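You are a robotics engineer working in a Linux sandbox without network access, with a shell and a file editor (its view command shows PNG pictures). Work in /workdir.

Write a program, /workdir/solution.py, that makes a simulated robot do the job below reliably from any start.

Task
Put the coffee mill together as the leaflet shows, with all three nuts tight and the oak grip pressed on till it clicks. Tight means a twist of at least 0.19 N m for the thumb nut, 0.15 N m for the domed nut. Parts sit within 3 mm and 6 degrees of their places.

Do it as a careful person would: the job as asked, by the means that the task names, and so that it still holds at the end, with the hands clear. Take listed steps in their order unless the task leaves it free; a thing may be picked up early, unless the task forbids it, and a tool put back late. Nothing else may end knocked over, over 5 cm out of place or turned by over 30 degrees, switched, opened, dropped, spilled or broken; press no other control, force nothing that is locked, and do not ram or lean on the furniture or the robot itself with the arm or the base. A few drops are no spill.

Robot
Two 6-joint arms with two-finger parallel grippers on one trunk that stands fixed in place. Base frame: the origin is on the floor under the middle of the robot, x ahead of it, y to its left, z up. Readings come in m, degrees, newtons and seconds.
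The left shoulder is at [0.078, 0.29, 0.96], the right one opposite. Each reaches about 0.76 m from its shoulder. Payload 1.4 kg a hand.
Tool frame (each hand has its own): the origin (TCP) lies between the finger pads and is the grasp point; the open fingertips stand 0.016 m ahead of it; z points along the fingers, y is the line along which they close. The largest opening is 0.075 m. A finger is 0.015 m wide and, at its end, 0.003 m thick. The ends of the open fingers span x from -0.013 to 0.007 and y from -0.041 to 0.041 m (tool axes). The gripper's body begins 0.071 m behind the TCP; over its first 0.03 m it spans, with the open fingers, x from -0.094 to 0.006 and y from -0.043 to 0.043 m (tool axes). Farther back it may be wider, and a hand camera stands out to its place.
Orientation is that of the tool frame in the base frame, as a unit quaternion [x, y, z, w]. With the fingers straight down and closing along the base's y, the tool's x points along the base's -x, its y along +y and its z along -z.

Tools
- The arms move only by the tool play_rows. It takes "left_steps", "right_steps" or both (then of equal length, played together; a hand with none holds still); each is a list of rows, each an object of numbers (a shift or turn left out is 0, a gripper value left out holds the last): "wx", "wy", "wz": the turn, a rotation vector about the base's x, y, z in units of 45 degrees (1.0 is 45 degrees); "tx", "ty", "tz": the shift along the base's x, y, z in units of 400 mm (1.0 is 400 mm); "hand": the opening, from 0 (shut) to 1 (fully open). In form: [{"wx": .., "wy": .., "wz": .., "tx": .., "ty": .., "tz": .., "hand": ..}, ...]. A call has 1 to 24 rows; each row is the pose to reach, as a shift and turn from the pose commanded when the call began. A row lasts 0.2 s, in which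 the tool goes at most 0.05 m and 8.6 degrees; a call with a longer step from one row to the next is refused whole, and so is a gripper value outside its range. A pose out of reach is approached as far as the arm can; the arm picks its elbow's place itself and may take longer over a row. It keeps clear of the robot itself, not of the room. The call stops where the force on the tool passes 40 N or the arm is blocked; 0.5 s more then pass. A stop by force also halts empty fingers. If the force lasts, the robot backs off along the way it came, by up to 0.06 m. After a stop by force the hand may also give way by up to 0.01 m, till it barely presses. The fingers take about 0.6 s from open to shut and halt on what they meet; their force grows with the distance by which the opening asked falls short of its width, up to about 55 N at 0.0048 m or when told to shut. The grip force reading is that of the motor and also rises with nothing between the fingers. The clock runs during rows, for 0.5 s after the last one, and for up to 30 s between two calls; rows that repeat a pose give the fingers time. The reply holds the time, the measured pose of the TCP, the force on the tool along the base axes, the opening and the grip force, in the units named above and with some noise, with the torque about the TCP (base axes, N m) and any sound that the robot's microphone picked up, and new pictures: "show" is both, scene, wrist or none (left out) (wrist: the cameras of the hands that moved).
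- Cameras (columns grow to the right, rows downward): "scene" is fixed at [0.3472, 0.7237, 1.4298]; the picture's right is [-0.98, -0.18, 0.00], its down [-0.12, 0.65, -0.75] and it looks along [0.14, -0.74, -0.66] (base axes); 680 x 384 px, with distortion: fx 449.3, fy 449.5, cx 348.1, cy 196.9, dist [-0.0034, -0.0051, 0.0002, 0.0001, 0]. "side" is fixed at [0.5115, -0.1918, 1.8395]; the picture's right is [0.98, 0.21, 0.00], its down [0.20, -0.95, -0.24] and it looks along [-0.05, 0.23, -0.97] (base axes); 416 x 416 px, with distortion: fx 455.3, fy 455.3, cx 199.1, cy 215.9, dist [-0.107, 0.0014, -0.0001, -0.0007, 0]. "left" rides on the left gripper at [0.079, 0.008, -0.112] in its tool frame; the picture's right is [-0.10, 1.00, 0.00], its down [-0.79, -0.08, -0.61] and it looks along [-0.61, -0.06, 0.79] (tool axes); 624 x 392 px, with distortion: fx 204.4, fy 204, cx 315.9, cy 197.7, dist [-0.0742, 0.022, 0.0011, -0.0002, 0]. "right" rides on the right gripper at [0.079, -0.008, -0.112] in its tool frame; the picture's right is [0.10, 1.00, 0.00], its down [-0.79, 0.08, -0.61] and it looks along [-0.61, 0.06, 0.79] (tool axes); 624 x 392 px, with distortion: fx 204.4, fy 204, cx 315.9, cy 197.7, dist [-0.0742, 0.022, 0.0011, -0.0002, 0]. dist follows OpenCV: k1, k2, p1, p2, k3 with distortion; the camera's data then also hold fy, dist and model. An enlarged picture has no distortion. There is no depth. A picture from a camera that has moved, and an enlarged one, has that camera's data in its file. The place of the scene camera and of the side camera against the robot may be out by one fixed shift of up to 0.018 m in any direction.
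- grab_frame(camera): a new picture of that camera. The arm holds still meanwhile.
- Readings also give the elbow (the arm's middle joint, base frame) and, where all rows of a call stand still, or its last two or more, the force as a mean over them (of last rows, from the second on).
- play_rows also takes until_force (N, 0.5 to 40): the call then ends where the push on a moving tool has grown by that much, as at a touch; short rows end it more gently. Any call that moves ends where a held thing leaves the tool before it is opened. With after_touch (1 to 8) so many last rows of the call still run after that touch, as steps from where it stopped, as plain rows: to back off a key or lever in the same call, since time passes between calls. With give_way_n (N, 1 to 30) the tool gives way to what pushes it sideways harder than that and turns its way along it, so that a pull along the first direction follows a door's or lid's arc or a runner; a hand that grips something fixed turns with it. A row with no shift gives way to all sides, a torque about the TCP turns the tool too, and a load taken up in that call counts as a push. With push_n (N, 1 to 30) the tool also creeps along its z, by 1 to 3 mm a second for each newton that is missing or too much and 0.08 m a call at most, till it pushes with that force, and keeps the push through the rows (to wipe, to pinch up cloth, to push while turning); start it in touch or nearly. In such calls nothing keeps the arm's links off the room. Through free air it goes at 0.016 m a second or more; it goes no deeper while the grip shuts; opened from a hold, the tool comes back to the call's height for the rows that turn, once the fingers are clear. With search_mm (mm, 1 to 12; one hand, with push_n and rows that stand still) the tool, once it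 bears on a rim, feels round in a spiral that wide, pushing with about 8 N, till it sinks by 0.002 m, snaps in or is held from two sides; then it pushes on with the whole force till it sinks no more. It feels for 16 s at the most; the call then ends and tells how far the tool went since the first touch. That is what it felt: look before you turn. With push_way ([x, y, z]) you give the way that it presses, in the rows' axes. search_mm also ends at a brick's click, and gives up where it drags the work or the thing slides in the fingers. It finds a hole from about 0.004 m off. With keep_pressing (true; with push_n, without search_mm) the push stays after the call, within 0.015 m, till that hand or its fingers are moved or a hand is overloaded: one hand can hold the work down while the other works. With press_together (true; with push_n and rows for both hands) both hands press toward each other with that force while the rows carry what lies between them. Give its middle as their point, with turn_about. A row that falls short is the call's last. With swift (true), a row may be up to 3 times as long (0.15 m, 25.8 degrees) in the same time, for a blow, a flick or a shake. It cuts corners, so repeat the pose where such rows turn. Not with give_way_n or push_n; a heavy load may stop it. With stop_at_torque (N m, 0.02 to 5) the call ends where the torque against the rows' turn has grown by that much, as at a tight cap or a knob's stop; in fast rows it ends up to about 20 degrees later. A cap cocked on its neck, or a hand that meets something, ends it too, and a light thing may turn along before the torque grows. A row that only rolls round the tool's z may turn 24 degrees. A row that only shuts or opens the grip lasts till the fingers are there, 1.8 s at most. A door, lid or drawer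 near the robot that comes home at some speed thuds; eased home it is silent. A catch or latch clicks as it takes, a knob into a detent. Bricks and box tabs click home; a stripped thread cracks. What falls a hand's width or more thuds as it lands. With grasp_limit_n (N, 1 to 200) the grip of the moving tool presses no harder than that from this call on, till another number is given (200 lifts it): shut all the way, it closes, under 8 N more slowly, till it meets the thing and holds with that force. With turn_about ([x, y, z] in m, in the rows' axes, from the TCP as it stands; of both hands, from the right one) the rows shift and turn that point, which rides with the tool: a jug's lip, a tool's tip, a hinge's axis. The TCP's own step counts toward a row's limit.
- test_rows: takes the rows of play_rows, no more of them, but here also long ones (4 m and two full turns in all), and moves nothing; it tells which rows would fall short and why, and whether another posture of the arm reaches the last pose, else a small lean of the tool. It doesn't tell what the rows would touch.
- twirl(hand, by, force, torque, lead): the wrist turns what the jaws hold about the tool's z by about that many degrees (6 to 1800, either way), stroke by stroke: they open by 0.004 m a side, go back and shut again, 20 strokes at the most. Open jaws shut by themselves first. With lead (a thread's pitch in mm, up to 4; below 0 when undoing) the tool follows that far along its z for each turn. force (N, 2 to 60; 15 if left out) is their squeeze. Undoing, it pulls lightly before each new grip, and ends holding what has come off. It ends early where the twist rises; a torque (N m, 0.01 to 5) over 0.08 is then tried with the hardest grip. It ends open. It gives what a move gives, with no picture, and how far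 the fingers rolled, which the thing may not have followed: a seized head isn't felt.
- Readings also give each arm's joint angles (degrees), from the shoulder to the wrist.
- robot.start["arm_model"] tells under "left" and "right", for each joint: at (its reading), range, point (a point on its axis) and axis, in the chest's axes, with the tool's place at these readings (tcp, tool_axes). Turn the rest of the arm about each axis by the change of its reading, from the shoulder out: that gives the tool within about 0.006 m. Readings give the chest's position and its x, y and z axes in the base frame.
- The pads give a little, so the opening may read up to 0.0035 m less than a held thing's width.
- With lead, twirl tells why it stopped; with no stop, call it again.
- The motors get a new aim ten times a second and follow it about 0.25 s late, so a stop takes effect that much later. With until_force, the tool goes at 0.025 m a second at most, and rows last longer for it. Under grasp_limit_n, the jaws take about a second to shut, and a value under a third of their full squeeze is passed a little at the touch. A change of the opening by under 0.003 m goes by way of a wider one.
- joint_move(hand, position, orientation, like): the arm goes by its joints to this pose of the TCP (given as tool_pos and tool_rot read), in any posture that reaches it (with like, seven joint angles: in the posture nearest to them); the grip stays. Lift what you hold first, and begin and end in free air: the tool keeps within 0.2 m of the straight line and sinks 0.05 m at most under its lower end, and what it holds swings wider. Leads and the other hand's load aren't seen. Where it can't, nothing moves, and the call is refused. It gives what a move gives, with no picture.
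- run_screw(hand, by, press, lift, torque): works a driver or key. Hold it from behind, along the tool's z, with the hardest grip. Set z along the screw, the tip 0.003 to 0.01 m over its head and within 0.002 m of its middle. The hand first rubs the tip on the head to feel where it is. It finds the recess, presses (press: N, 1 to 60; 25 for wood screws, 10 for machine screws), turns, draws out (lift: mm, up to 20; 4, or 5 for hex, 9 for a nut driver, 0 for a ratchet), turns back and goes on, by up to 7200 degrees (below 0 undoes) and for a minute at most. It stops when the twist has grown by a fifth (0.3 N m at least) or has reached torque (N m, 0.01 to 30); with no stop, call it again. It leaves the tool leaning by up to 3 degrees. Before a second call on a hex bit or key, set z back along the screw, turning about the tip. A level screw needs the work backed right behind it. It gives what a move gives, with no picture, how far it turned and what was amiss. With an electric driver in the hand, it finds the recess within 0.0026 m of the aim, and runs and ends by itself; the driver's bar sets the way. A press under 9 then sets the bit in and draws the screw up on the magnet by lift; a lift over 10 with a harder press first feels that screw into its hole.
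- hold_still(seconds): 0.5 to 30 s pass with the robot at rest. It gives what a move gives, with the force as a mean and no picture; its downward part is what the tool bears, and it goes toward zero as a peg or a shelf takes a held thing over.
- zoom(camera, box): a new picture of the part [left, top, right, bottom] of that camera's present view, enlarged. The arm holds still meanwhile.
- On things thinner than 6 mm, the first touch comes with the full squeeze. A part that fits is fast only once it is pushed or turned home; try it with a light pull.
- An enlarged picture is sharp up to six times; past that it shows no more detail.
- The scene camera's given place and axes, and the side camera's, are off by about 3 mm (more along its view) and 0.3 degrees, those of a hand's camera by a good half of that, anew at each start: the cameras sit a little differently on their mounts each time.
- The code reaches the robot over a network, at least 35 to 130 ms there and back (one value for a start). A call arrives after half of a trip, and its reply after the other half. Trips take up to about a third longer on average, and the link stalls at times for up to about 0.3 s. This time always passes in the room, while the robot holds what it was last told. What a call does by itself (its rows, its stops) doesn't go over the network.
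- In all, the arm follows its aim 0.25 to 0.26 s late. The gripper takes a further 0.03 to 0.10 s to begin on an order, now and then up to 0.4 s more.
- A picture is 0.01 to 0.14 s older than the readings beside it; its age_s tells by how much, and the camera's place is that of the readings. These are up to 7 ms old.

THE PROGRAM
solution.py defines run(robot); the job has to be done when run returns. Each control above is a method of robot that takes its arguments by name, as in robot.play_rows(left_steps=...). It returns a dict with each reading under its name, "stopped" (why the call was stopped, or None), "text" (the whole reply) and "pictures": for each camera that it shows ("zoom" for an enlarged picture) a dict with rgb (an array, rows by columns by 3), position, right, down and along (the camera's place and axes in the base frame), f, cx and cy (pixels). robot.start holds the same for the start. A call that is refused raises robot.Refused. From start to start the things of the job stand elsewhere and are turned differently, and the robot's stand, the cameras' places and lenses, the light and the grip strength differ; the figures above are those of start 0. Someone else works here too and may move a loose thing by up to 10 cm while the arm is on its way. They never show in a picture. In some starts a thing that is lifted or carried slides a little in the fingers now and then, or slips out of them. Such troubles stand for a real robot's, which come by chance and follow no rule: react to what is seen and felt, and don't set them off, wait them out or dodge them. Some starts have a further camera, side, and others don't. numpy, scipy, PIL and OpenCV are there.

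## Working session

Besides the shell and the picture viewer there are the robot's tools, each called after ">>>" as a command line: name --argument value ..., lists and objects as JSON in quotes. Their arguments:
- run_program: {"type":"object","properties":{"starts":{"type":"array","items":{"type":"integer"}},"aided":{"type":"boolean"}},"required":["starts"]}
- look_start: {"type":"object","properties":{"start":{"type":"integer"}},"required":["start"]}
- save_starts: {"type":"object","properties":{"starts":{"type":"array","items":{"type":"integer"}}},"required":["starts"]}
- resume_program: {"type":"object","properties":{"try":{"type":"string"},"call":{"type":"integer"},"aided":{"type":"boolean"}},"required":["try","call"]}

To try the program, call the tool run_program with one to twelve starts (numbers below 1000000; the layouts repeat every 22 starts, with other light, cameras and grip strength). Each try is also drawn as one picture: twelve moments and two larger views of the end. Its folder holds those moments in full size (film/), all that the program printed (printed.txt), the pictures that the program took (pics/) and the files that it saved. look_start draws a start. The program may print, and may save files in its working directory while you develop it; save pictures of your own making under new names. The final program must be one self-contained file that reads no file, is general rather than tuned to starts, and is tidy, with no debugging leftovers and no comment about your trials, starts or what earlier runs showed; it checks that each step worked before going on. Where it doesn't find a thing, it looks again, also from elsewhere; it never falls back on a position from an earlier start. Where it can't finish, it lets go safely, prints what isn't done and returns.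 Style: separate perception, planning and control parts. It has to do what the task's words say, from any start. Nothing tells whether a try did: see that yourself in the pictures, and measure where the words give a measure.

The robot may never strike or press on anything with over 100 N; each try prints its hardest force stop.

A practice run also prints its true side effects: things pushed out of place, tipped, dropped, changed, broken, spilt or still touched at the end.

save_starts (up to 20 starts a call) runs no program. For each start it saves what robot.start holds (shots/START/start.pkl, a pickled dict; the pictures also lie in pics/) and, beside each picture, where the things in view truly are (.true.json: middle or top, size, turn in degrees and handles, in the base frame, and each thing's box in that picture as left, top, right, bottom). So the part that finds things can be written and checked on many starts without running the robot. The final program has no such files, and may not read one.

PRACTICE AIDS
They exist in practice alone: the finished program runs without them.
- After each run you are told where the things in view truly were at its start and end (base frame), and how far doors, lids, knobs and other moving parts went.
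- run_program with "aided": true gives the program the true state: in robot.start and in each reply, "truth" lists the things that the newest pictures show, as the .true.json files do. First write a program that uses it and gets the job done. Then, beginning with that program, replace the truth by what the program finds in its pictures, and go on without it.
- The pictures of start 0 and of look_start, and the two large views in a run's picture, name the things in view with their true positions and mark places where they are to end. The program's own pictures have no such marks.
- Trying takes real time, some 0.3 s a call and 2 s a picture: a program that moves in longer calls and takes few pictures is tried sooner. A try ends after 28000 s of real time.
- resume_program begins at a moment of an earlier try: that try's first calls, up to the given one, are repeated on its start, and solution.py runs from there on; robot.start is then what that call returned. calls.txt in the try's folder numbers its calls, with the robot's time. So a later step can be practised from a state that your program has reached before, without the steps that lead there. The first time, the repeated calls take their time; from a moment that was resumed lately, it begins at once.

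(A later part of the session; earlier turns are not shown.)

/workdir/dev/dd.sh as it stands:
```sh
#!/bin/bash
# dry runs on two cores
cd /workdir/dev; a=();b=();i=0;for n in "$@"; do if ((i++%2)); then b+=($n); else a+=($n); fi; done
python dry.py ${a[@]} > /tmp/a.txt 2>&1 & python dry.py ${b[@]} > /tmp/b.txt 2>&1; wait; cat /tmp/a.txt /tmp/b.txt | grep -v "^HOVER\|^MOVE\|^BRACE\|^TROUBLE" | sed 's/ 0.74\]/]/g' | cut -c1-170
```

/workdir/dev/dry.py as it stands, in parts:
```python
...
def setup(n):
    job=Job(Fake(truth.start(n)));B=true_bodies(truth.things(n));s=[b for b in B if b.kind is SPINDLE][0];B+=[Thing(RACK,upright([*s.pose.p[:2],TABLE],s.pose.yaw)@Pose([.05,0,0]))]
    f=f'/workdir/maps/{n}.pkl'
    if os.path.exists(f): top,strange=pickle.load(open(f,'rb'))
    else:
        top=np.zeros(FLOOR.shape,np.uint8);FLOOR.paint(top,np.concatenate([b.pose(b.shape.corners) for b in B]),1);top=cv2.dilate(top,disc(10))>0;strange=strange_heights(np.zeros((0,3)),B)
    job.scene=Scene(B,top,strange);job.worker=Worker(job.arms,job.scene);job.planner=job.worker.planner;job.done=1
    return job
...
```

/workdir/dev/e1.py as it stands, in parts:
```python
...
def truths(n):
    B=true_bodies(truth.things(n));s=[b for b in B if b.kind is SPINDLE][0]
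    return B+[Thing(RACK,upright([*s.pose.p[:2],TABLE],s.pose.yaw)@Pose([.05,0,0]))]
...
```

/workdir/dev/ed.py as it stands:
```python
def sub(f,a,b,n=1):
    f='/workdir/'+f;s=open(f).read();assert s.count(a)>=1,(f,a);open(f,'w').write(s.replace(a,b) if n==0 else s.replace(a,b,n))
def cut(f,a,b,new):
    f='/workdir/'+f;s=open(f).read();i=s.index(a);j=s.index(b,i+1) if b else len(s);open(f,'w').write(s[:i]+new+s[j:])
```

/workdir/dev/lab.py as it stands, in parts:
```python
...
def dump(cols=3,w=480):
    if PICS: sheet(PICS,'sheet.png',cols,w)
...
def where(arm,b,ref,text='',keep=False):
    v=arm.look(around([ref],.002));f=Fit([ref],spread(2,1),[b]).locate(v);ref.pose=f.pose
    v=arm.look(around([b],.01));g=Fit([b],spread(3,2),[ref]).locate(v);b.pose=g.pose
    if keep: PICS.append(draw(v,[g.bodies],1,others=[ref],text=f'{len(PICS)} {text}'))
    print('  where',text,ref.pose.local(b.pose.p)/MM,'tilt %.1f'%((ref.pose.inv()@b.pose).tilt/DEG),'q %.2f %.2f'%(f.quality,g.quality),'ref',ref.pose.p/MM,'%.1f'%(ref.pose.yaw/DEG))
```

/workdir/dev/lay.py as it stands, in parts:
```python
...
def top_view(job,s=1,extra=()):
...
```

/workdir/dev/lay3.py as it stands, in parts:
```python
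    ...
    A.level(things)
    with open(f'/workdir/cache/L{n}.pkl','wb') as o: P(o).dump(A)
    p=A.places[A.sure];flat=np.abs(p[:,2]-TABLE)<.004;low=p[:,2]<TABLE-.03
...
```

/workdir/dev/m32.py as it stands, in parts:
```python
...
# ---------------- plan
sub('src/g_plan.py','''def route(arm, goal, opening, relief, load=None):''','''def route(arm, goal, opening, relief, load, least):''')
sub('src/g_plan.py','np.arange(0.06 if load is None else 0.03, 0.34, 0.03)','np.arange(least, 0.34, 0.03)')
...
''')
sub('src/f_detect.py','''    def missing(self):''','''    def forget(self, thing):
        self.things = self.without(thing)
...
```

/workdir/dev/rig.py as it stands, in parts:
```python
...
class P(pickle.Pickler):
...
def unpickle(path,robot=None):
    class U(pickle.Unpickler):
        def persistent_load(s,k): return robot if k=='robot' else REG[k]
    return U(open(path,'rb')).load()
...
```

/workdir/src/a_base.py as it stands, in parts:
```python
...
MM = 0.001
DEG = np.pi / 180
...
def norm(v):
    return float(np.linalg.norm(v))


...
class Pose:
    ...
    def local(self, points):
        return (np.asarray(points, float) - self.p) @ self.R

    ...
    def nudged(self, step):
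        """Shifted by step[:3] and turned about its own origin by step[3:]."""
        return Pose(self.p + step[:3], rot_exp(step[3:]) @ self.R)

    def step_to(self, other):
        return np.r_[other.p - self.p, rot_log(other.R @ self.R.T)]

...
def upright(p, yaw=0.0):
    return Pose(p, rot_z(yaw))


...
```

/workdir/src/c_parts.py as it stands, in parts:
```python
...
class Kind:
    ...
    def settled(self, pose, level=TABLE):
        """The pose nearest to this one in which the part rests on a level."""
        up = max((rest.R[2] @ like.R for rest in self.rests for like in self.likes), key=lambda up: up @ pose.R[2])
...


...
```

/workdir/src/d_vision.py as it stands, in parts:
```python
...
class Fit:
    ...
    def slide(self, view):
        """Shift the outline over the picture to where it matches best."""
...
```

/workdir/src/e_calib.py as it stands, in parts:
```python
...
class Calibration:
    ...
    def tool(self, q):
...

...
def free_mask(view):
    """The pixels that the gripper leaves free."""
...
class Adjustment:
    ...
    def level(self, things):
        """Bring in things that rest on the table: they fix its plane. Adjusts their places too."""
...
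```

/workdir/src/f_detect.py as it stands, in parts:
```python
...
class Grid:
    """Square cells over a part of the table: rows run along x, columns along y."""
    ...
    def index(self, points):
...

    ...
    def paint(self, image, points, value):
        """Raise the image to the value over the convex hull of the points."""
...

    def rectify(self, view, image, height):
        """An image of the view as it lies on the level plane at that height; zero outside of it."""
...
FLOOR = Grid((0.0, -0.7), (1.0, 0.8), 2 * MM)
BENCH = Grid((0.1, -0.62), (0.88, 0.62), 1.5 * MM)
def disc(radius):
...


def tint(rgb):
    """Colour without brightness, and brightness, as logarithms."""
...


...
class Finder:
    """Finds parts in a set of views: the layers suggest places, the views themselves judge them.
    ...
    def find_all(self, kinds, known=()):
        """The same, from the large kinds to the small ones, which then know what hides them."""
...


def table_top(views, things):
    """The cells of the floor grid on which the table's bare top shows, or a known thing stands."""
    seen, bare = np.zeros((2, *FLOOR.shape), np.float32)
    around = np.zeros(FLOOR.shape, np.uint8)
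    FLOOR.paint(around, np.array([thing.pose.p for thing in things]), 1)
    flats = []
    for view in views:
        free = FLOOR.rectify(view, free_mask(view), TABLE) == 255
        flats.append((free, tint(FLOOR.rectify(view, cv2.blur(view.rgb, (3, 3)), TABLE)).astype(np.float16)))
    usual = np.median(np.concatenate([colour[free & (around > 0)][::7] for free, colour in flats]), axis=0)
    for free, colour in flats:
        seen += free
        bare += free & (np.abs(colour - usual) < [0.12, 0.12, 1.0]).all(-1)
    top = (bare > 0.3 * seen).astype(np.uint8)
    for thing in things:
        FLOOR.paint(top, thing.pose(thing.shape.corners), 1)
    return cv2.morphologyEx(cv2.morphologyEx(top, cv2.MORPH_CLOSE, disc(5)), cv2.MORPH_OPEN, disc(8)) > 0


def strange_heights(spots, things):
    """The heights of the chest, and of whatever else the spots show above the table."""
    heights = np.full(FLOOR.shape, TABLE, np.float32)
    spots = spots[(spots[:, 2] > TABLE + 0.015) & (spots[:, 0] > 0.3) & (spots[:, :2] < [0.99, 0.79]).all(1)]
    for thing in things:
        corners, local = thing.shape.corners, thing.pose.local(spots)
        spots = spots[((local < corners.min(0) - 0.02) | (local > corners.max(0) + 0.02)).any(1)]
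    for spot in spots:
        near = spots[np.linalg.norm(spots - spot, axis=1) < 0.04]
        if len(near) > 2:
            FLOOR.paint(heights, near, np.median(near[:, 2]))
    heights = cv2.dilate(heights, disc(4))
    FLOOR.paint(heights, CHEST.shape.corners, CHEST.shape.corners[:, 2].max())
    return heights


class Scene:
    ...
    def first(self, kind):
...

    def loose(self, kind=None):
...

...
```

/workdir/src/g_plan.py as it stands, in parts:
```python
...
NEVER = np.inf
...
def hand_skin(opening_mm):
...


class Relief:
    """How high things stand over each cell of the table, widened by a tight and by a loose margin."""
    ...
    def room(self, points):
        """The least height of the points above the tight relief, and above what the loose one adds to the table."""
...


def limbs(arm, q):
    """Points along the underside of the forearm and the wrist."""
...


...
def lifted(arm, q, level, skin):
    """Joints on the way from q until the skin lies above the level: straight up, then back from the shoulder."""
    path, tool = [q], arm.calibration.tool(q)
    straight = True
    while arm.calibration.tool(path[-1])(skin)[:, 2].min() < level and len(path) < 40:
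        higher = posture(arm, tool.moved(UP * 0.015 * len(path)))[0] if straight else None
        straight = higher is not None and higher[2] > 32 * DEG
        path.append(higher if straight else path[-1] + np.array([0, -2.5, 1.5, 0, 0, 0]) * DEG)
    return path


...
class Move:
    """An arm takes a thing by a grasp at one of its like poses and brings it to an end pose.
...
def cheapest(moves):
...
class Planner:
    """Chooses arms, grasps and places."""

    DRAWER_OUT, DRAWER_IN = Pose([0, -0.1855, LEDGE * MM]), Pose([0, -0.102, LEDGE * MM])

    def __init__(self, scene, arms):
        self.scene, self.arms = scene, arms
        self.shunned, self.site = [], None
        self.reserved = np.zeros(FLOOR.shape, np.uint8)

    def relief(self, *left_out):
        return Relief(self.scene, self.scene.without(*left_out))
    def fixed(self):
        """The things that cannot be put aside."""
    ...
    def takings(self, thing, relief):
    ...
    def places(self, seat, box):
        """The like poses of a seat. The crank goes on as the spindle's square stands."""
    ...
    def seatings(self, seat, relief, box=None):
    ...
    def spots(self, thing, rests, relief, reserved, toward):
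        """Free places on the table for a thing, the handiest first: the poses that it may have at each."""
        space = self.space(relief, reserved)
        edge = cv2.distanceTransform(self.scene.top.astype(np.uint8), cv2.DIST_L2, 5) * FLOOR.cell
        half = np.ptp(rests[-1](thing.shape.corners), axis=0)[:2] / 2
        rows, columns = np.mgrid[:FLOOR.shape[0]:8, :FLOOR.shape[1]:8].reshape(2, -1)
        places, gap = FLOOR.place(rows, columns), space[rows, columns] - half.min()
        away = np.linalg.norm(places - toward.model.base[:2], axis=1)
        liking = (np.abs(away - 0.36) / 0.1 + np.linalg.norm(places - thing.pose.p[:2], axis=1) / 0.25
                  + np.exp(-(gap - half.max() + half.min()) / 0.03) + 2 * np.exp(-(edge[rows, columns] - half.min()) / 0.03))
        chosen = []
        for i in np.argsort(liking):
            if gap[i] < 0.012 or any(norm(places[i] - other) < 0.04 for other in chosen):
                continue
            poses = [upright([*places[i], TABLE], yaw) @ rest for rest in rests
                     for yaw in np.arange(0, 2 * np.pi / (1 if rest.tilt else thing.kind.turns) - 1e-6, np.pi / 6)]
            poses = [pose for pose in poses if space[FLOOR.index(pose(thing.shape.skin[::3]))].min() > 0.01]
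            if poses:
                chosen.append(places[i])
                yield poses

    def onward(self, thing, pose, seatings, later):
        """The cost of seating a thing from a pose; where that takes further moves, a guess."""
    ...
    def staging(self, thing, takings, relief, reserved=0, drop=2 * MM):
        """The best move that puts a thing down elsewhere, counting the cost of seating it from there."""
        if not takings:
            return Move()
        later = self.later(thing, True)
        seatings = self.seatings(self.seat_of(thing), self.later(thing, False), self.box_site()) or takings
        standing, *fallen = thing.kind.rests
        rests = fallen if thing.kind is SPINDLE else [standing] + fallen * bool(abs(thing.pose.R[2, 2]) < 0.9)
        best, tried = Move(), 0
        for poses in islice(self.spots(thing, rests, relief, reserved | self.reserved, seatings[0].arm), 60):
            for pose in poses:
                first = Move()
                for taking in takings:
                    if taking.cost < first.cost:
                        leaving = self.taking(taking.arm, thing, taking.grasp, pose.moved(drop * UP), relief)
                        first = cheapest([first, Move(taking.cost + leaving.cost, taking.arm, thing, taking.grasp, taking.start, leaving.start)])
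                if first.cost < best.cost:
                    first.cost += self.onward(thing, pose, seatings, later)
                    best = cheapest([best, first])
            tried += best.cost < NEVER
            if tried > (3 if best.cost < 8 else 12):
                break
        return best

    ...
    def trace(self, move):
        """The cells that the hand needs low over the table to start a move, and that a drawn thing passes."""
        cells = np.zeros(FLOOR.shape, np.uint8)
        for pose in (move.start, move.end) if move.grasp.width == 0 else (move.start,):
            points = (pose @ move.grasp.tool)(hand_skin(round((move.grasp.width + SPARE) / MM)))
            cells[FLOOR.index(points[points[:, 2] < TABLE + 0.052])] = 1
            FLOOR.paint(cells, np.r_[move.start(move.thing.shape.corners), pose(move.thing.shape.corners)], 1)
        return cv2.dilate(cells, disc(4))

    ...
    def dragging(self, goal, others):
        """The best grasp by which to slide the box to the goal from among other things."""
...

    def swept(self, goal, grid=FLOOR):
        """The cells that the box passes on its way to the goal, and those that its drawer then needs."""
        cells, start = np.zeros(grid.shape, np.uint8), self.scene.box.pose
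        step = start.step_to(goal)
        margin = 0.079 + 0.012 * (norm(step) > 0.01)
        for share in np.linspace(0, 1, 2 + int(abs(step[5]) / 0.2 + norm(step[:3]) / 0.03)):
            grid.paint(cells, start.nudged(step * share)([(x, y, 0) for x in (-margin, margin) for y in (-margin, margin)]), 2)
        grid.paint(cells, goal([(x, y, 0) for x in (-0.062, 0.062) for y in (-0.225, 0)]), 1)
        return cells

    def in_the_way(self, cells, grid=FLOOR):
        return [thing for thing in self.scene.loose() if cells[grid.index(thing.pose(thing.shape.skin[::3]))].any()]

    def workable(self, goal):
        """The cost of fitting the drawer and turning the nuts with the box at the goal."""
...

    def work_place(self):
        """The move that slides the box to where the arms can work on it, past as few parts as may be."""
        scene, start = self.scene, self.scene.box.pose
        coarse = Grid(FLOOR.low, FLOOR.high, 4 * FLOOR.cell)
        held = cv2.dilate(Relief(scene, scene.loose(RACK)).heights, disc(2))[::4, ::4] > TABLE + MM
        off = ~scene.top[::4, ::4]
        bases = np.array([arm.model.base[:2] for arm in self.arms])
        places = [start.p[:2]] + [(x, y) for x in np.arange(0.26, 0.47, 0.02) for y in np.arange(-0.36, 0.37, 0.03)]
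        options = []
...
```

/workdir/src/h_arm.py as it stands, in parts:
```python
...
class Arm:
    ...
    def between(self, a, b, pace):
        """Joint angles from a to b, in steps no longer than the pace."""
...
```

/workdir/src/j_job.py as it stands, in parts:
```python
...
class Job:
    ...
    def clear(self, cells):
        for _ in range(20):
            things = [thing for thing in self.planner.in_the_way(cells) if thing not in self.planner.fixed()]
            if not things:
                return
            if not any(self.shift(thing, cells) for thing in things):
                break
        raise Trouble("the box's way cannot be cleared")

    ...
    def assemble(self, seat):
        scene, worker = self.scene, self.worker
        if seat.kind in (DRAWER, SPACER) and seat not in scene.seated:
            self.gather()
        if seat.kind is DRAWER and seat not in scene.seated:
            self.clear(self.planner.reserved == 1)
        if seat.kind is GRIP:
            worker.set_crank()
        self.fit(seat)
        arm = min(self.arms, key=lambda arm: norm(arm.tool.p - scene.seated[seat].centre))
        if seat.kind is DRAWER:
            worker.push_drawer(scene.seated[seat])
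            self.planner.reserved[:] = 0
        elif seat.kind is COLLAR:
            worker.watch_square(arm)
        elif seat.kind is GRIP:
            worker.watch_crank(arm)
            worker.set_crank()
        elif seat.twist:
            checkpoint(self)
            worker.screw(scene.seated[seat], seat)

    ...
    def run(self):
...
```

View /workdir/dev/v.png

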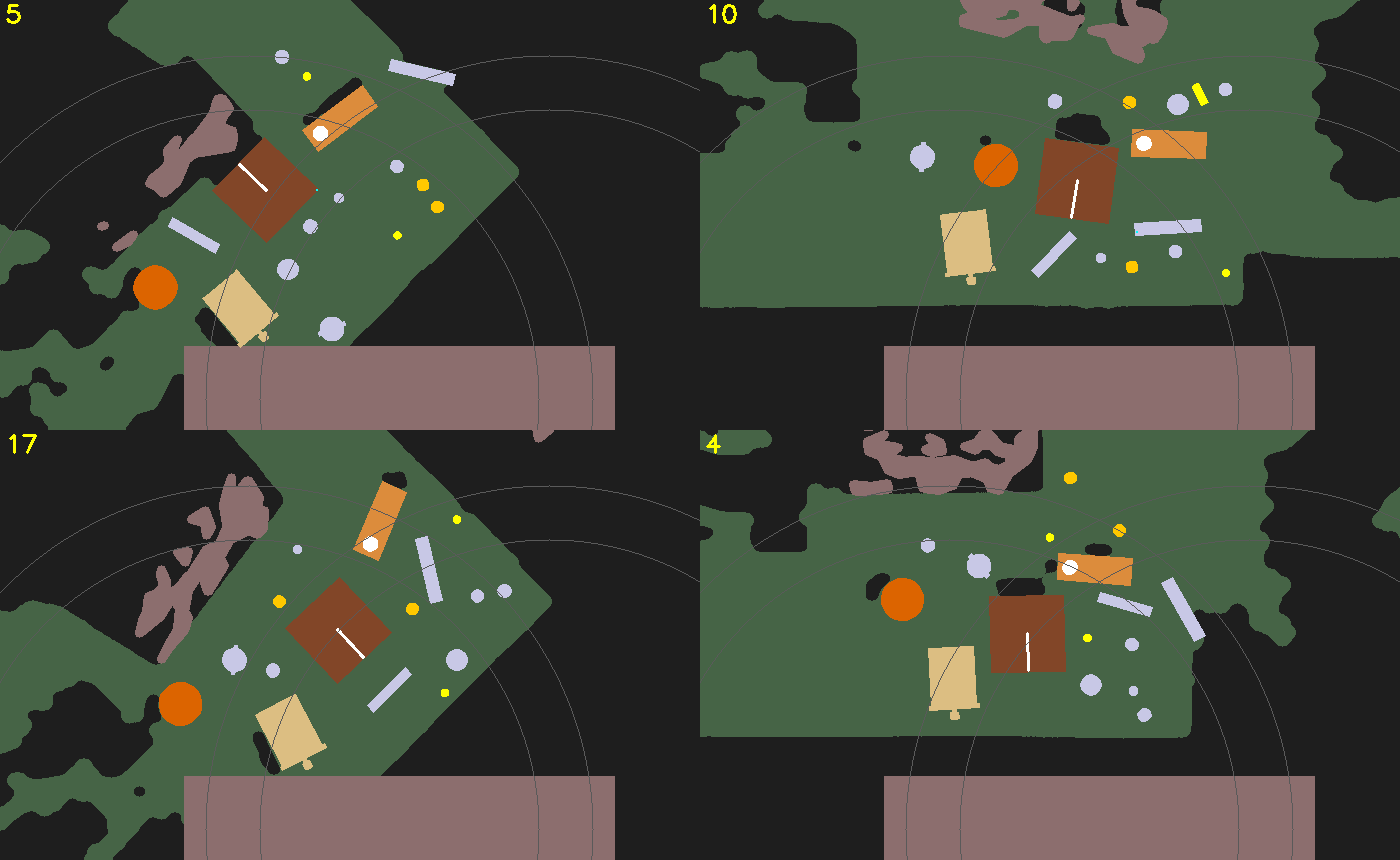

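```bash
cd /workdir/dev; cat > lay4.py <<'E'
from lay import *
ims=[]
for n in map(int,sys.argv[1:]):
    A=unpickle(f'/workdir/cache/L{n}.pkl')
    st=np.array([np.where((FLOOR.rectify(v,free_mask(v),TABLE)==255)[...,None],FLOOR.rectify(v,v.rgb,TABLE),np.nan) for v in A.views],np.float32)
    im=np.nan_to_num(np.nanmedian(st,0)).astype(np.uint8)[...,::-1]
    im=np.ascontiguousarray(im[::-1,::-1][70:500,0:700]);cv2.putText(im,str(n),(5,22),0,.8,(0,255,255),2);ims.append(im)
cv2.imwrite('v.png',np.vstack([np.hstack(ims[i:i+2]) for i in range(0,len(ims),2)]))
E
python lay4.py 5 10 17 4 2>/dev/null
```

```text
(no output)
```

View /workdir/dev/v.png

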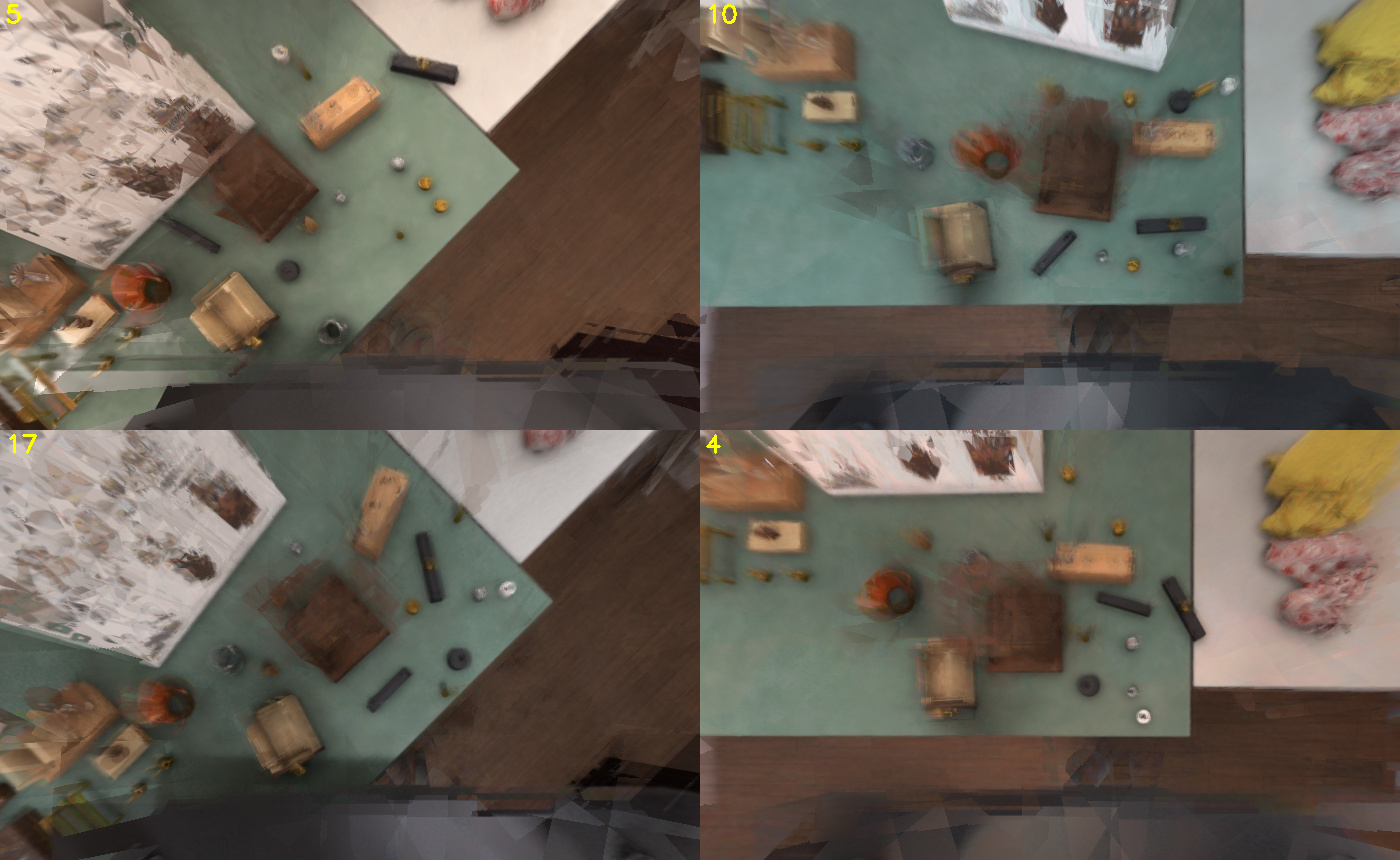

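```bash
cd /workdir/dev; cat > /tmp/e.py <<'E'
from ed import *
cut('src/f_detect.py','def table_top(views, things):','def strange_heights','''def table_top(views, things):
    """The cells of the floor grid on which the table's bare top shows, or a known thing stands."""
    seen, bare = np.zeros((2, *FLOOR.shape), np.float32)
    among = np.zeros(FLOOR.shape, np.uint8)
    FLOOR.paint(among, np.array([thing.pose.p for thing in things]), 1)
    for view in views:
        hidden = (FLOOR.rectify(view, free_mask(view), TABLE) < 255).astype(np.uint8)
        for thing in things:
            rays = thing.pose(thing.shape.corners) - view.pose.p
            FLOOR.paint(hidden, view.pose.p + rays * (TABLE - view.pose.p[2]) / rays[:, 2:], 1)
        free = cv2.dilate(hidden, disc(2)) == 0
        if among[free].sum() > 2000:
            colour = tint(FLOOR.rectify(view, cv2.blur(view.rgb, (3, 3)), TABLE))
            seen += free
            bare += free & (np.abs(colour - np.median(colour[free & (among > 0)], axis=0)) < [0.11, 0.11, 0.7]).all(-1)
    top = ((bare > 0.45 * seen) | (among > seen)).astype(np.uint8)
    for thing in things:
        FLOOR.paint(top, thing.pose(thing.shape.corners), 1)
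    return cv2.morphologyEx(cv2.morphologyEx(top, cv2.MORPH_CLOSE, disc(5)), cv2.MORPH_OPEN, disc(8)) > 0


''')
E
cat ed.py; PYTHONPATH=. python /tmp/e.py
cat > mk.py <<'E'
"""levelled caches, detections against the truth, and maps"""
from lay import *
from e1 import truths
builtins.log=lambda *a:0
for n in map(int,sys.argv[1:]):
    f=f'/workdir/cache/L{n}.pkl'
    if os.path.exists(f): A=unpickle(f)
    else:
        A=unpickle(f'/workdir/cache/{n}.pkl')
        things=Finder([v for _,_,vs in A.shots for v in vs],BENCH,5).find_all([BOX,DRAWER,HOPPER,BRIDGE,CRANK,WHEEL,COLLAR,NUT,NUT])
        for t in things: t.pose=t.kind.settled(t.pose)
        A.level(things)
        with open(f,'wb') as o: P(o).dump(A)
    B=truths(n)
    if n<22: pickle.dump((table_top(A.views,B),strange_heights(A.places[A.sure],B)),open(f'/workdir/maps/{n}.pkl','wb'))
E
(python mk.py 0 1 2 3 4 5 6 7 8 9 10 137 139 & python mk.py 11 12 13 14 15 16 17 18 19 20 21 141 142; wait)
cat > lay2.py <<'E'
from lay import *
ims=[];N=list(map(int,sys.argv[1:])) or range(22);c=2 if len(N)<7 else 4
for n in N:
    im=top_view(setup(n),2/c);cv2.putText(im,str(n),(5,22),0,.8,(0,255,255),2);ims.append(im)
ims+=[ims[0]*0]*(-len(ims)%c)
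cv2.imwrite('v.png',np.vstack([np.hstack(ims[i:i+c]) for i in range(0,len(ims),c)]))
E
python lay2.py
```

```text
def sub(f,a,b,n=1):
    f='/workdir/'+f;s=open(f).read();assert s.count(a)>=1,(f,a);open(f,'w').write(s.replace(a,b) if n==0 else s.replace(a,b,n))
def cut(f,a,b,new):
    f='/workdir/'+f;s=open(f).read();i=s.index(a);j=s.index(b,i+1) if b else len(s);open(f,'w').write(s[:i]+new+s[j:])
```

View /workdir/dev/v.png

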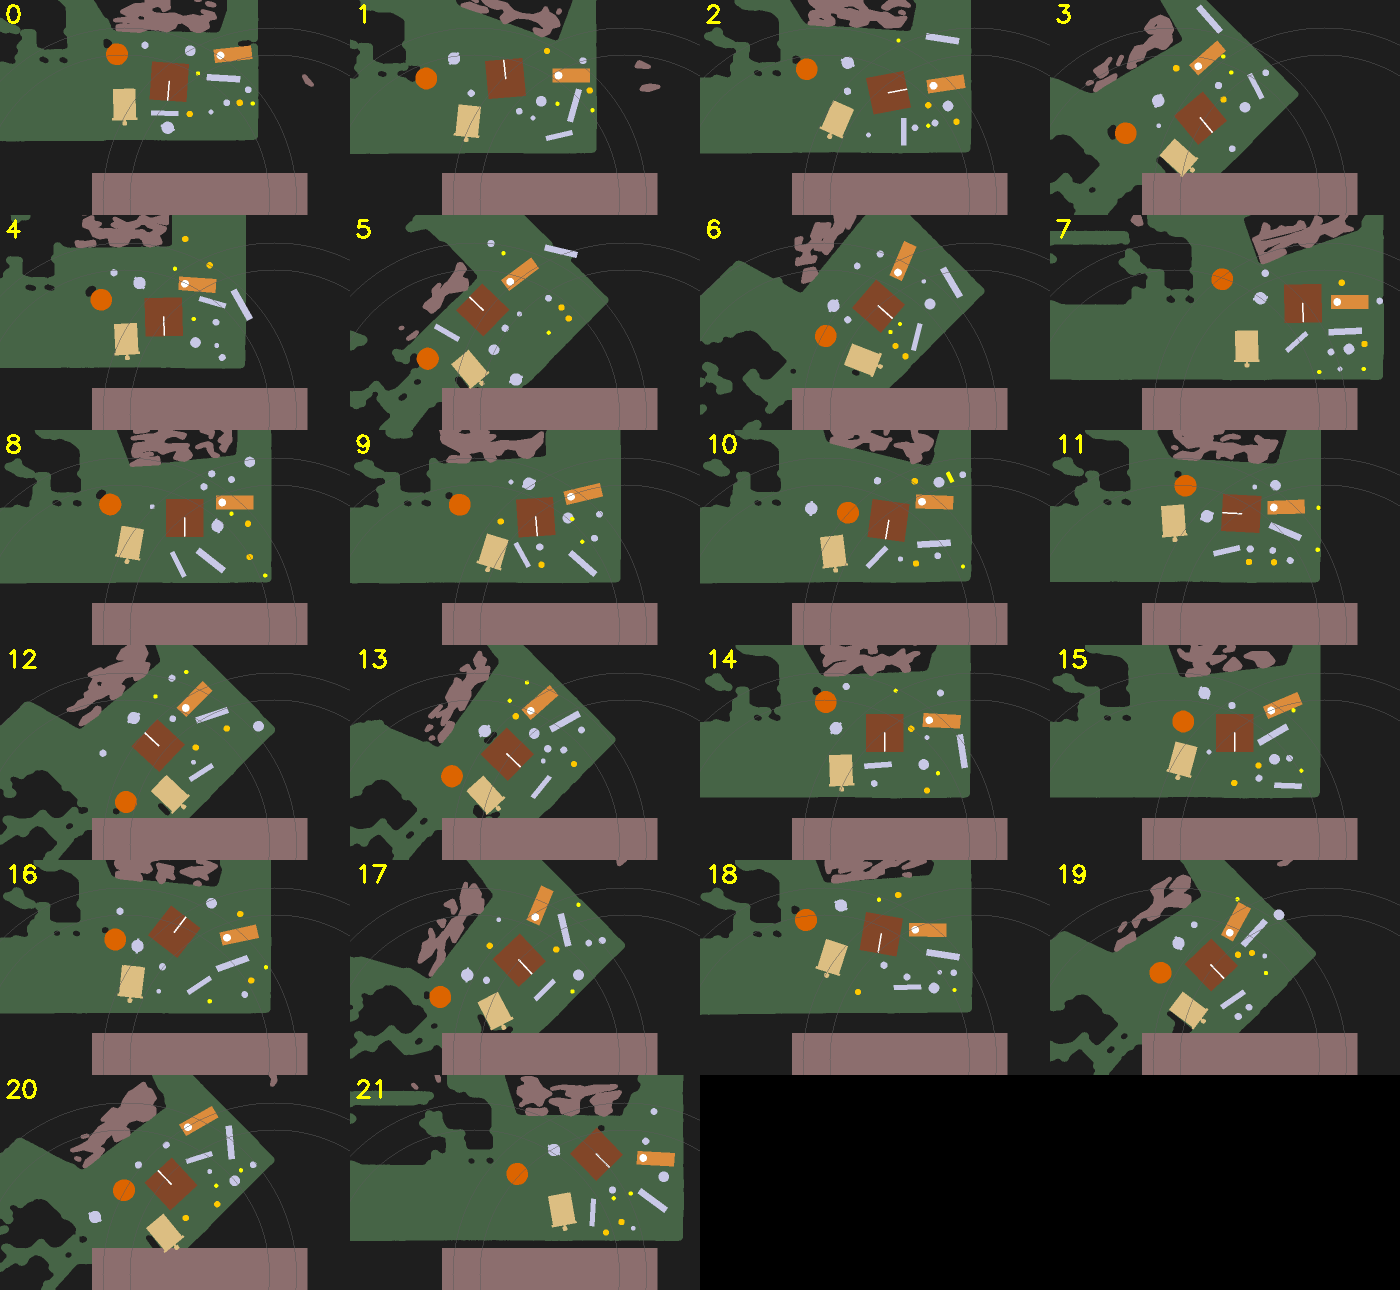

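```bash
cd /workdir/dev; cat > /tmp/e.py <<'E'
from ed import *
sub('src/g_plan.py','''+ 2 * np.exp(-(edge[rows, columns] - half.min()) / 0.03))''','''+ 3 * np.exp(-(edge[rows, columns] - half.min()) / 0.04))''')
sub('src/g_plan.py','''            if gap[i] < 0.012 or any(''','''            if gap[i] < 0.012 or places[i, 0] < 0.2 or any(''')
E
PYTHONPATH=. python /tmp/e.py; ./dd.sh 10 12 17 5
```

```text
== layout 10
FAIL there is no place where the arms can work on the box
cpu 2 sim 0
== layout 17
work place 4.09 right [0.3  0.06] -17.00 from [0.46 0.12] -47.00
SHIFT drawer 1.37 left  [0.21 0.19] [0.3  0.26] lean 0.00 tilt 0.00
SHIFT crank 0.57 left  [ 0.37 -0.01 ] [0.46 0.35] lean 10.00 tilt 0.00
cpu 35 sim 583
/workdir/src/i_skills.py:198: RuntimeWarning: invalid value encountered in arccos
  'lean', np.arccos(-(move.start @ move.grasp.tool).R[2, 2]) / DEG, 'tilt', move.end.tilt / DEG)
== layout 12
work place 4.47 left [0.4  0.24] 122.00 from [0.46 0.16] 137.00
SHIFT ring burr 1.81 left  [0.57 0.26] [0.38 0.45] lean 10.00 tilt 0.00
SHIFT spacer 7.16 left rake [0.75 0.05] [0.76 0.13] lean 54.00 tilt 0.00
SHIFT spacer 4.10 left  [0.76 0.13] [0.42 0.1 ] lean 60.00 tilt 0.00
FAIL the arm finds no free way
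cpu 43 sim 221
== layout 5
work place 5.27 left [0.34 0.21] 106.00 from [0.48 0.27] 136.00
SHIFT drawer 4.68 right rake [0.2  0.29] [0.23 0.24] lean 34.00 tilt 0.00
SHIFT drawer 15.06 right  [0.23 0.24] [ 0.49 -0.15 ] lean 20.00 tilt 0.00
SHIFT grind wheel 0.05 left  [0.32 0.22] [0.32 0.05] lean 0.00 tilt 0.00
SHIFT oak grip 0.18 left  [0.41 0.18] [0.37 0.08] lean 10.00 tilt 0.00
SHIFT bridge 3.93 right rake [ 0.71 -0.04 ] [ 0.65 -0.09 ] lean 46.00 tilt 0.00
SHIFT drawer 14.40 right  [ 0.49 -0.15 ] [ 0.49 -0.15 ] lean nan tilt 0.00
SHIFT drawer 14.40 right  [ 0.49 -0.15 ] [ 0.49 -0.15 ] lean nan tilt 0.00
SHIFT drawer 14.40 right  [ 0.49 -0.15 ] [ 0.49 -0.15 ] lean nan tilt 0.00
SHIFT drawer 14.40 right  [ 0.49 -0.15 ] [ 0.49 -0.15 ] lean nan tilt 0.00
SHIFT drawer 14.40 right  [ 0.49 -0.15 ] [ 0.49 -0.15 ] lean nan tilt 0.00
SHIFT drawer 14.40 right  [ 0.49 -0.15 ] [ 0.49 -0.15 ] lean nan tilt 0.00
SHIFT drawer 14.40 right  [ 0.49 -0.15 ] [ 0.49 -0.15 ] lean nan tilt 0.00
SHIFT drawer 14.40 right  [ 0.49 -0.15 ] [ 0.49 -0.15 ] lean nan tilt 0.00
SHIFT drawer 14.40 right  [ 0.49 -0.15 ] [ 0.49 -0.15 ] lean nan tilt 0.00
SHIFT drawer 14.40 right  [ 0.49 -0.15 ] [ 0.49 -0.15 ] lean nan tilt 0.00
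SHIFT drawer 14.40 right  [ 0.49 -0.15 ] [ 0.49 -0.15 ] lean nan tilt 0.00
SHIFT drawer 14.40 right  [ 0.49 -0.15 ] [ 0.49 -0.15 ] lean nan tilt 0.00
FAIL the drawer is out of reach
cpu 37 sim 282
```

```bash
cd /workdir/dev; cat > /tmp/t.py <<'E'
from dry import *
import g_plan
job=setup(12)
_r=i_skills.route
def route(arm,goal,opening,relief,load,least):
    try: return _r(arm,goal,opening,relief,load,least)
    except Trouble:
        traceback.print_stack(limit=7)
        skin=hand_skin(round(opening/MM));skin=skin if load is None else np.r_[skin,load]
        print(arm.side,arm.q/DEG,goal/DEG,arm.tool.p,arm.calibration.tool(goal).p)
        for level in TABLE+np.arange(least,.34,.06):
            up,down=lifted(arm,arm.q,level,skin),lifted(arm,goal,level,skin)
            across=arm.between(up[-1],down[-1],.012)
            print(level,len(up),len(down),np.array([min(relief.room(np.r_[arm.calibration.tool(q)(skin),limbs(arm,q)])) for q in across[::4]])/MM)
        raise
i_skills.route=route
try: job.run()
except Trouble as e: print(e)
E
PYTHONPATH=. python /tmp/t.py 2>&1 | tail -40; python - <<'E'
import sys;sys.path[:0]=['/workdir/dev']
from dry import *
j=setup(12);print([ (a.model.low/DEG,a.model.high/DEG) for a in j.arms])
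E
sed -n 140,189p ../src/b_shapes.py
```

```text
Traceback (most recent call last):
  File "/tmp/t.py", line 1, in <module>
    from dry import *
  File "/workdir/dev/dry.py", line 2, in <module>
    from rig import *
  File "/workdir/dev/rig.py", line 3, in <module>
    import dbg,builtins,os,pickle,time,traceback
  File "/workdir/dev/dbg.py", line 3, in <module>
    import builtins,pickle,time,sys,numpy as np,cv2
ModuleNotFoundError: No module named 'cv2'
[(array([-173.,  -88.,    2.,  -88.,  -88., -118.]), array([148., 118., 175.,  88.,  88., 118.])), (array([-148.,  -88.,    2.,  -88.,  -88., -118.]), array([173., 118., 175.,  88.,  88., 118.]))]
            rate = d @ planes[:, :3].T
            t = -(o @ planes[:, :3].T + planes[:, 3] + 0.1 * MM) / np.where(np.abs(rate) < 1e-9, 1e-9, rate)
            enter = np.where(rate < 0, t, 0).max(1)
            leave = np.where(rate >= 0, t, far[:, None]).min(1)
            hidden[near] |= (enter < leave) & (leave > 0.5 * MM)
        if len(self.bands):
            x, y, r0, z0, r1, z1, _ = self.bands.T
            slope = (r1 - r0) / (z1 - z0)
            ox, oy, r = o[:, :1] - x, o[:, 1:2] - y, r0 + slope * (o[:, 2:] - z0)
            rise = slope * d[:, 2:]
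            A = (d[:, :2] ** 2).sum(1)[:, None] - rise ** 2 + 1e-12
            B = ox * d[:, :1] + oy * d[:, 1:2] - r * rise
            square = B ** 2 - A * (ox ** 2 + oy ** 2 - r ** 2)
            for sign in (-1, 1):
                t = (-B + sign * np.sqrt(np.maximum(square, 0))) / A
                s = (o[:, 2:] + t * d[:, 2:] - z0) / (z1 - z0)
                hidden[near] |= ((square > 0) & (s >= 0) & (s <= 1) & (t > 0.7 * MM) & (t < far[:, None])).any(1)
        return hidden


class Body:
    """A shape at a pose."""

    def __init__(self, shape, pose):
        self.shape, self.pose = shape, pose

    @property
    def centre(self):
        return self.pose(self.shape.centre)

    def contour(self, eye):
        edges = self.shape.contour(self.pose.local(eye))
        return np.c_[self.pose(edges[:, :3]), edges[:, 3:6] @ self.pose.R.T, edges[:, 6]]


def finger(sign):
    corners = [(-7, 0, 17), (5.5, 0, 17), (-7, 3, 17), (5.5, 3, 17), (7.5, 0, 0), (7.5, 0, -70), (7.5, 25, -70),
               (7.5, 25, -45), (-94, 0, -62), (-94, 0, -70), (-94, 20, -70)]
    return Shape().hull(np.array(corners) * [1, sign, 1])


FINGERS = {sign: finger(sign) for sign in (-1, 1)}
PALM = (Shape().block((-95, 8), (-46, 46), (-90, -66)).block((-95, -70), (-20, 20), (-120, -90))
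        .turned([(0, -200, 0), (30, -200, 0), (30, -90, 0), (0, -90, 0)], at=(-44, 0)))
CAMERA = Shape().block((68, 104), (-22, 22), (-140, -104)).block((-16, 68), (-12, 12), (-140, -118))
CHEST = Body(Shape().block((0, 166), (-430, 430), (793, 862)), Pose())


def gripper(tool, opening):
    return [Body(PALM, tool)] + [Body(shape, tool @ Pose([0, sign * opening / 2, 0])) for sign, shape in FINGERS.items()]
```

```bash
cd /workdir/dev; cat > py <<'E'
#!/bin/bash
cd /workdir/dev; PYTHONPATH=/workdir/dev:/workdir/src:$PYTHONPATH python "$@"
E
chmod +x py; ./py /tmp/t.py 2>&1 | tail -32 | cut -c1-260
```

```text
    return step()
  File "/workdir/src/j_job.py", line 179, in assemble
    self.fit(seat)
  File "/workdir/src/j_job.py", line 168, in fit
    worker.slide_drawer(move) if seat.kind is DRAWER else worker.insert(move, seat)
  File "/workdir/src/i_skills.py", line 279, in insert
    self.reach(arm, box.pose @ over @ arm.hold.inv())
  File "/workdir/src/i_skills.py", line 121, in reach
    self.travel(arm, goal, opening)
  File "/workdir/src/i_skills.py", line 103, in travel
    path = route(arm, goal, max(opening or 0, arm.opening), self.planner.relief(arm.load), load, least)
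  File "/tmp/t.py", line 8, in route
    traceback.print_stack(limit=7)
work place 4.47 left [0.4  0.24 0.74] 122.00 from [0.46 0.16 0.74] 137.00
SHIFT ring burr 1.81 left  [0.57 0.26 0.74] [0.38 0.45 0.74] lean 10.00 tilt 0.00
SHIFT spacer 7.16 left rake [0.75 0.05 0.74] [0.76 0.13 0.74] lean 54.00 tilt 0.00
MOVE drawer 1.40 left [0.23 0.08 0.74] lean 10.00
MOVE ring burr 1.65 left [0.38 0.45 0.74] lean 0.00
MOVE spindle 0.99 left [0.61 0.06 0.75] lean 40.00
MOVE spacer 2.63 left [0.65 0.18 0.74] lean 40.00
SHIFT spacer 4.10 left  [0.76 0.13 0.74] [0.42 0.1  0.74] lean 60.00 tilt 0.00
MOVE spacer 1.64 left [0.42 0.1  0.74] lean 0.00
MOVE hopper 0.59 left [0.23 0.29 0.74] lean 29.60
left [-36.49  16.37 136.45  44.4  -24.45 -18.74] [-33.32  13.23  90.12  74.33 -29.51  22.79] [0.22 0.25 0.81] [0.36 0.22 1.01]
0.77 1 1 [ 35.7  -26.81   4.36 -37.53 -39.12   3.16]
0.83 5 1 [ 95.44  30.76  25.82 -26.02   5.11]
0.89 9 1 [153.07  80.4   82.82   9.69   9.1 ]
0.95 40 1 [-18.7   18.34  51.12  86.54 171.73 228.72 128.67  45.26  14.  ]
1.01 40 5 [-17.1   26.31  65.43 105.33 196.33 266.26 164.38  76.02]
1.0699999999999998 40 40 [-21.72   7.04  38.04  70.75 105.41]
TROUBLE the arm finds no free way
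the arm finds no free way
```

```bash
cd /workdir/dev; cat > /tmp/e.py <<'E'
from ed import *
g='src/g_plan.py'
sub(g,'''straight up, then back from the shoulder."""''','''straight up, then by shoulder and elbow."""''')
sub(g,'''        path.append(higher if straight else path[-1] + np.array([0, -2.5, 1.5, 0, 0, 0]) * DEG)''',
'''        rearing = np.clip(np.array([-15, 70]) * DEG - path[-1][1:3], -2.5 * DEG, 1.5 * DEG)
        path.append(higher if straight else path[-1] + np.r_[0, rearing, 0, 0, 0])''')
sub(g,'''        best, tried = Move(), 0
        for poses in islice(self.spots(thing, rests, relief, reserved | self.reserved, seatings[0].arm), 60):''','''        best, tried = Move(), 0
        reserved = (reserved | self.reserved) & (self.TAKEN if thing.kind is DRAWER else self.TAKEN | self.LANE)
        for poses in islice(self.spots(thing, rests, relief, reserved, seatings[0].arm), 60):''')
sub(g,'''                    first.cost += self.onward(thing, pose, seatings, later)
                    best = cheapest([best, first])''','''                    onward = self.onward(thing, pose, seatings, later)
                    idle = onward > 8 and first.arm.load is None and norm(pose(thing.shape.centre) - thing.centre) < 0.04
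                    first.cost += NEVER if idle else onward
                    best = cheapest([best, first])''')
sub(g,'''    DRAWER_OUT, DRAWER_IN =''','''    LANE, TAKEN = 1, 2
    DRAWER_OUT, DRAWER_IN =''')
sub(g,'''            cells[FLOOR.index(points[points[:, 2] < TABLE + 0.052])] = 1
            FLOOR.paint(cells, np.r_[move.start(move.thing.shape.corners), pose(move.thing.shape.corners)], 1)''','''            cells[FLOOR.index(points[points[:, 2] < TABLE + 0.052])] = self.TAKEN
            FLOOR.paint(cells, np.r_[move.start(move.thing.shape.corners), pose(move.thing.shape.corners)], self.TAKEN)''')
cut(g,'    def swept(self, goal','    def in_the_way','''    def slide(self, goal):
        """The poses that the box passes on its way to the goal."""
        start = self.scene.box.pose
        step = start.step_to(goal)
        return [start.nudged(step * share) for share in np.linspace(0, 1, 2 + int(abs(step[5]) / 0.2 + norm(step[:3]) / 0.03))]

    def swept(self, goal, grid=FLOOR):
        """The cells that the box takes on its way to the goal, and the lane that its drawer then needs."""
        cells, poses = np.zeros(grid.shape, np.uint8), self.slide(goal)
        for k, pose in enumerate(poses):
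            margin = 0.079 + 0.012 * (k > 0 and norm(poses[0].step_to(goal)) > 0.01)
            grid.paint(cells, pose([(x, y, 0) for x in (-margin, margin) for y in (-margin, margin)]), self.TAKEN)
        grid.paint(cells, goal([(x, y, 0) for x in (-0.062, 0.062) for y in (-0.225, 0)]), self.LANE)
        return cells

    def passes(self, goal, points):
        """Whether the box gets to the goal, and its drawer into it, clear of the points."""
        gaps = [np.abs(pose.local(points)[:, :2]).max(1).min() for pose in self.slide(goal)]
        lane = np.abs(goal.local(points)[:, :2] - [0, -0.11]) < [0.066, 0.12]
        return min(gaps) > min(gaps[0] - MM, 0.095) and not lane.all(1).any()

''')
cut(g,'    def work_place(self):',None,'''    def clearing(self, goal):
        """The cost of getting the drawer out of the box's way to the goal."""
        cells, drawers = self.swept(goal) & self.TAKEN, self.scene.loose(DRAWER)
        if not drawers or drawers[0] not in self.in_the_way(cells):
            return 0.0
        self.site, relief = goal, self.relief(*drawers)
        move = self.staging(drawers[0], self.takings(drawers[0], relief), relief, cells)
        self.site = None
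        return min(move.cost, 20) / 5

    def work_place(self):
        """The move that slides the box to where the arms can work on it, past as few parts as may be."""
        scene, start = self.scene, self.scene.box.pose
        coarse = Grid(FLOOR.low, FLOOR.high, 4 * FLOOR.cell)
        held = FLOOR.place(*np.nonzero(Relief(scene, scene.loose(RACK)).heights[::2, ::2] > TABLE + MM)) * 2 - FLOOR.low
        held = np.c_[held, np.full(len(held), TABLE)][held[:, 0] > 0.16]
        off = ~scene.top[::4, ::4]
        bases = np.array([arm.model.base[:2] for arm in self.arms])
        places = [start.p[:2]] + [(x, y) for x in np.arange(0.26, 0.47, 0.02) for y in np.arange(-0.36, 0.37, 0.03)]
        options = []
        for place in places:
            near, far = np.sort(np.linalg.norm(bases - place, axis=1))
            if 0.29 < near < 0.4 and far < 0.68:
                for turn in np.arange(-180, 180, 15) * DEG:
                    goal = upright([*place, TABLE], start.yaw + turn)
                    cells = self.swept(goal, coarse)
                    foot = coarse.index(goal([(x, y, 0) for x in (-0.07, 0, 0.07) for y in (-0.07, 0, 0.07)]))
                    if not off[foot].any() and off[cells == self.TAKEN].mean() < 0.12 and self.passes(goal, held):
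                        cost = (0.5 * len(self.in_the_way(cells, coarse)) + 0.5 * abs(turn) + 3 * norm(goal.p - start.p)
                                + 6 * max(0.0, far - 0.5) + 12 * max(0.0, near - 0.36))
                        options.append((cost, goal))
        moves = []
        for cost, goal in sorted(options, key=lambda option: option[0]):
            if cost + 1 > cheapest(moves).cost + 1.5 or len(moves) > 14:
                break
            cost += self.workable(goal)
            if cost < cheapest(moves).cost + 1.5:
                move = self.dragging(goal, self.fixed()[1:]) if norm(start.step_to(goal)) > 0.01 else Move(-0.5, end=goal)
                move.cost += cost
                moves += [move] * (move.cost < NEVER)
        best = Move()
        for move in sorted(moves, key=lambda move: move.cost):
            if move.cost + 0.5 < best.cost:
                move.cost += self.clearing(move.end)
                best = cheapest([best, move])
        return best
''')
j='src/j_job.py'
sub(j,'self.clear(self.planner.reserved == 1)','self.clear(self.planner.reserved & Planner.LANE)')
sub(j,'''            things = [thing for thing in self.planner.in_the_way(cells) if thing not in self.planner.fixed()]''',
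'''            things = [thing for thing in self.planner.in_the_way(cells) if thing not in self.planner.fixed()
                      and (thing.kind is not DRAWER or thing in self.planner.in_the_way(cells & Planner.TAKEN))]''')
sub('src/i_skills.py',"np.arccos(-(move.start @ move.grasp.tool).R[2, 2]) / DEG, 'tilt'","np.arccos(-(move.start @ move.grasp.tool).R[2, 2] * 0.99999) / DEG, 'tilt'")
E
./py /tmp/e.py; ./dd.sh 10 12 5 3
```

```text
== layout 10
Traceback (most recent call last):
  File "/workdir/dev/dry.py", line 38, in <module>
    try: job.run()
         ~~~~~~~^^
  File "/workdir/src/j_job.py", line 233, in run
    self.persist(step)
    ~~~~~~~~~~~~^^^^^^
  File "/workdir/src/j_job.py", line 221, in persist
    return step()
  File "/workdir/src/j_job.py", line 135, in make_room
    plan = planner.work_place()
  File "/workdir/src/g_plan.py", line 503, in work_place
    moves += [move] * (move.cost < NEVER)
             ~~~~~~~^~~~~~~~~~~~~~~~~~~~~
TypeError: can't multiply sequence by non-int of type 'numpy.bool'

cpu 8 sim 0
== layout 5
Traceback (most recent call last):
  File "/workdir/dev/dry.py", line 38, in <module>
    try: job.run()
         ~~~~~~~^^
  File "/workdir/src/j_job.py", line 233, in run
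    self.persist(step)
    ~~~~~~~~~~~~^^^^^^
  File "/workdir/src/j_job.py", line 221, in persist
    return step()
  File "/workdir/src/j_job.py", line 135, in make_room
    plan = planner.work_place()
  File "/workdir/src/g_plan.py", line 503, in work_place
    moves += [move] * (move.cost < NEVER)
             ~~~~~~~^~~~~~~~~~~~~~~~~~~~~
TypeError: can't multiply sequence by non-int of type 'numpy.bool'

cpu 9 sim 0
== layout 12
Traceback (most recent call last):
  File "/workdir/dev/dry.py", line 38, in <module>
    try: job.run()
         ~~~~~~~^^
  File "/workdir/src/j_job.py", line 233, in run
    self.persist(step)
    ~~~~~~~~~~~~^^^^^^
  File "/workdir/src/j_job.py", line 221, in persist
    return step()
  File "/workdir/src/j_job.py", line 135, in make_room
    plan = planner.work_place()
  File "/workdir/src/g_plan.py", line 503, in work_place
    moves += [move] * (move.cost < NEVER)
             ~~~~~~~^~~~~~~~~~~~~~~~~~~~~
TypeError: can't multiply sequence by non-int of type 'numpy.bool'

cpu 9 sim 0
== layout 3
Traceback (most recent call last):
  File "/workdir/dev/dry.py", line 38, in <module>
    try: job.run()
         ~~~~~~~^^
  File "/workdir/src/j_job.py", line 233, in run
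    self.persist(step)
    ~~~~~~~~~~~~^^^^^^
  File "/workdir/src/j_job.py", line 221, in persist
    return step()
  File "/workdir/src/j_job.py", line 135, in make_room
    plan = planner.work_place()
  File "/workdir/src/g_plan.py", line 503, in work_place
    moves += [move] * (move.cost < NEVER)
             ~~~~~~~^~~~~~~~~~~~~~~~~~~~~
TypeError: can't multiply sequence by non-int of type 'numpy.bool'

cpu 8 sim 0
```

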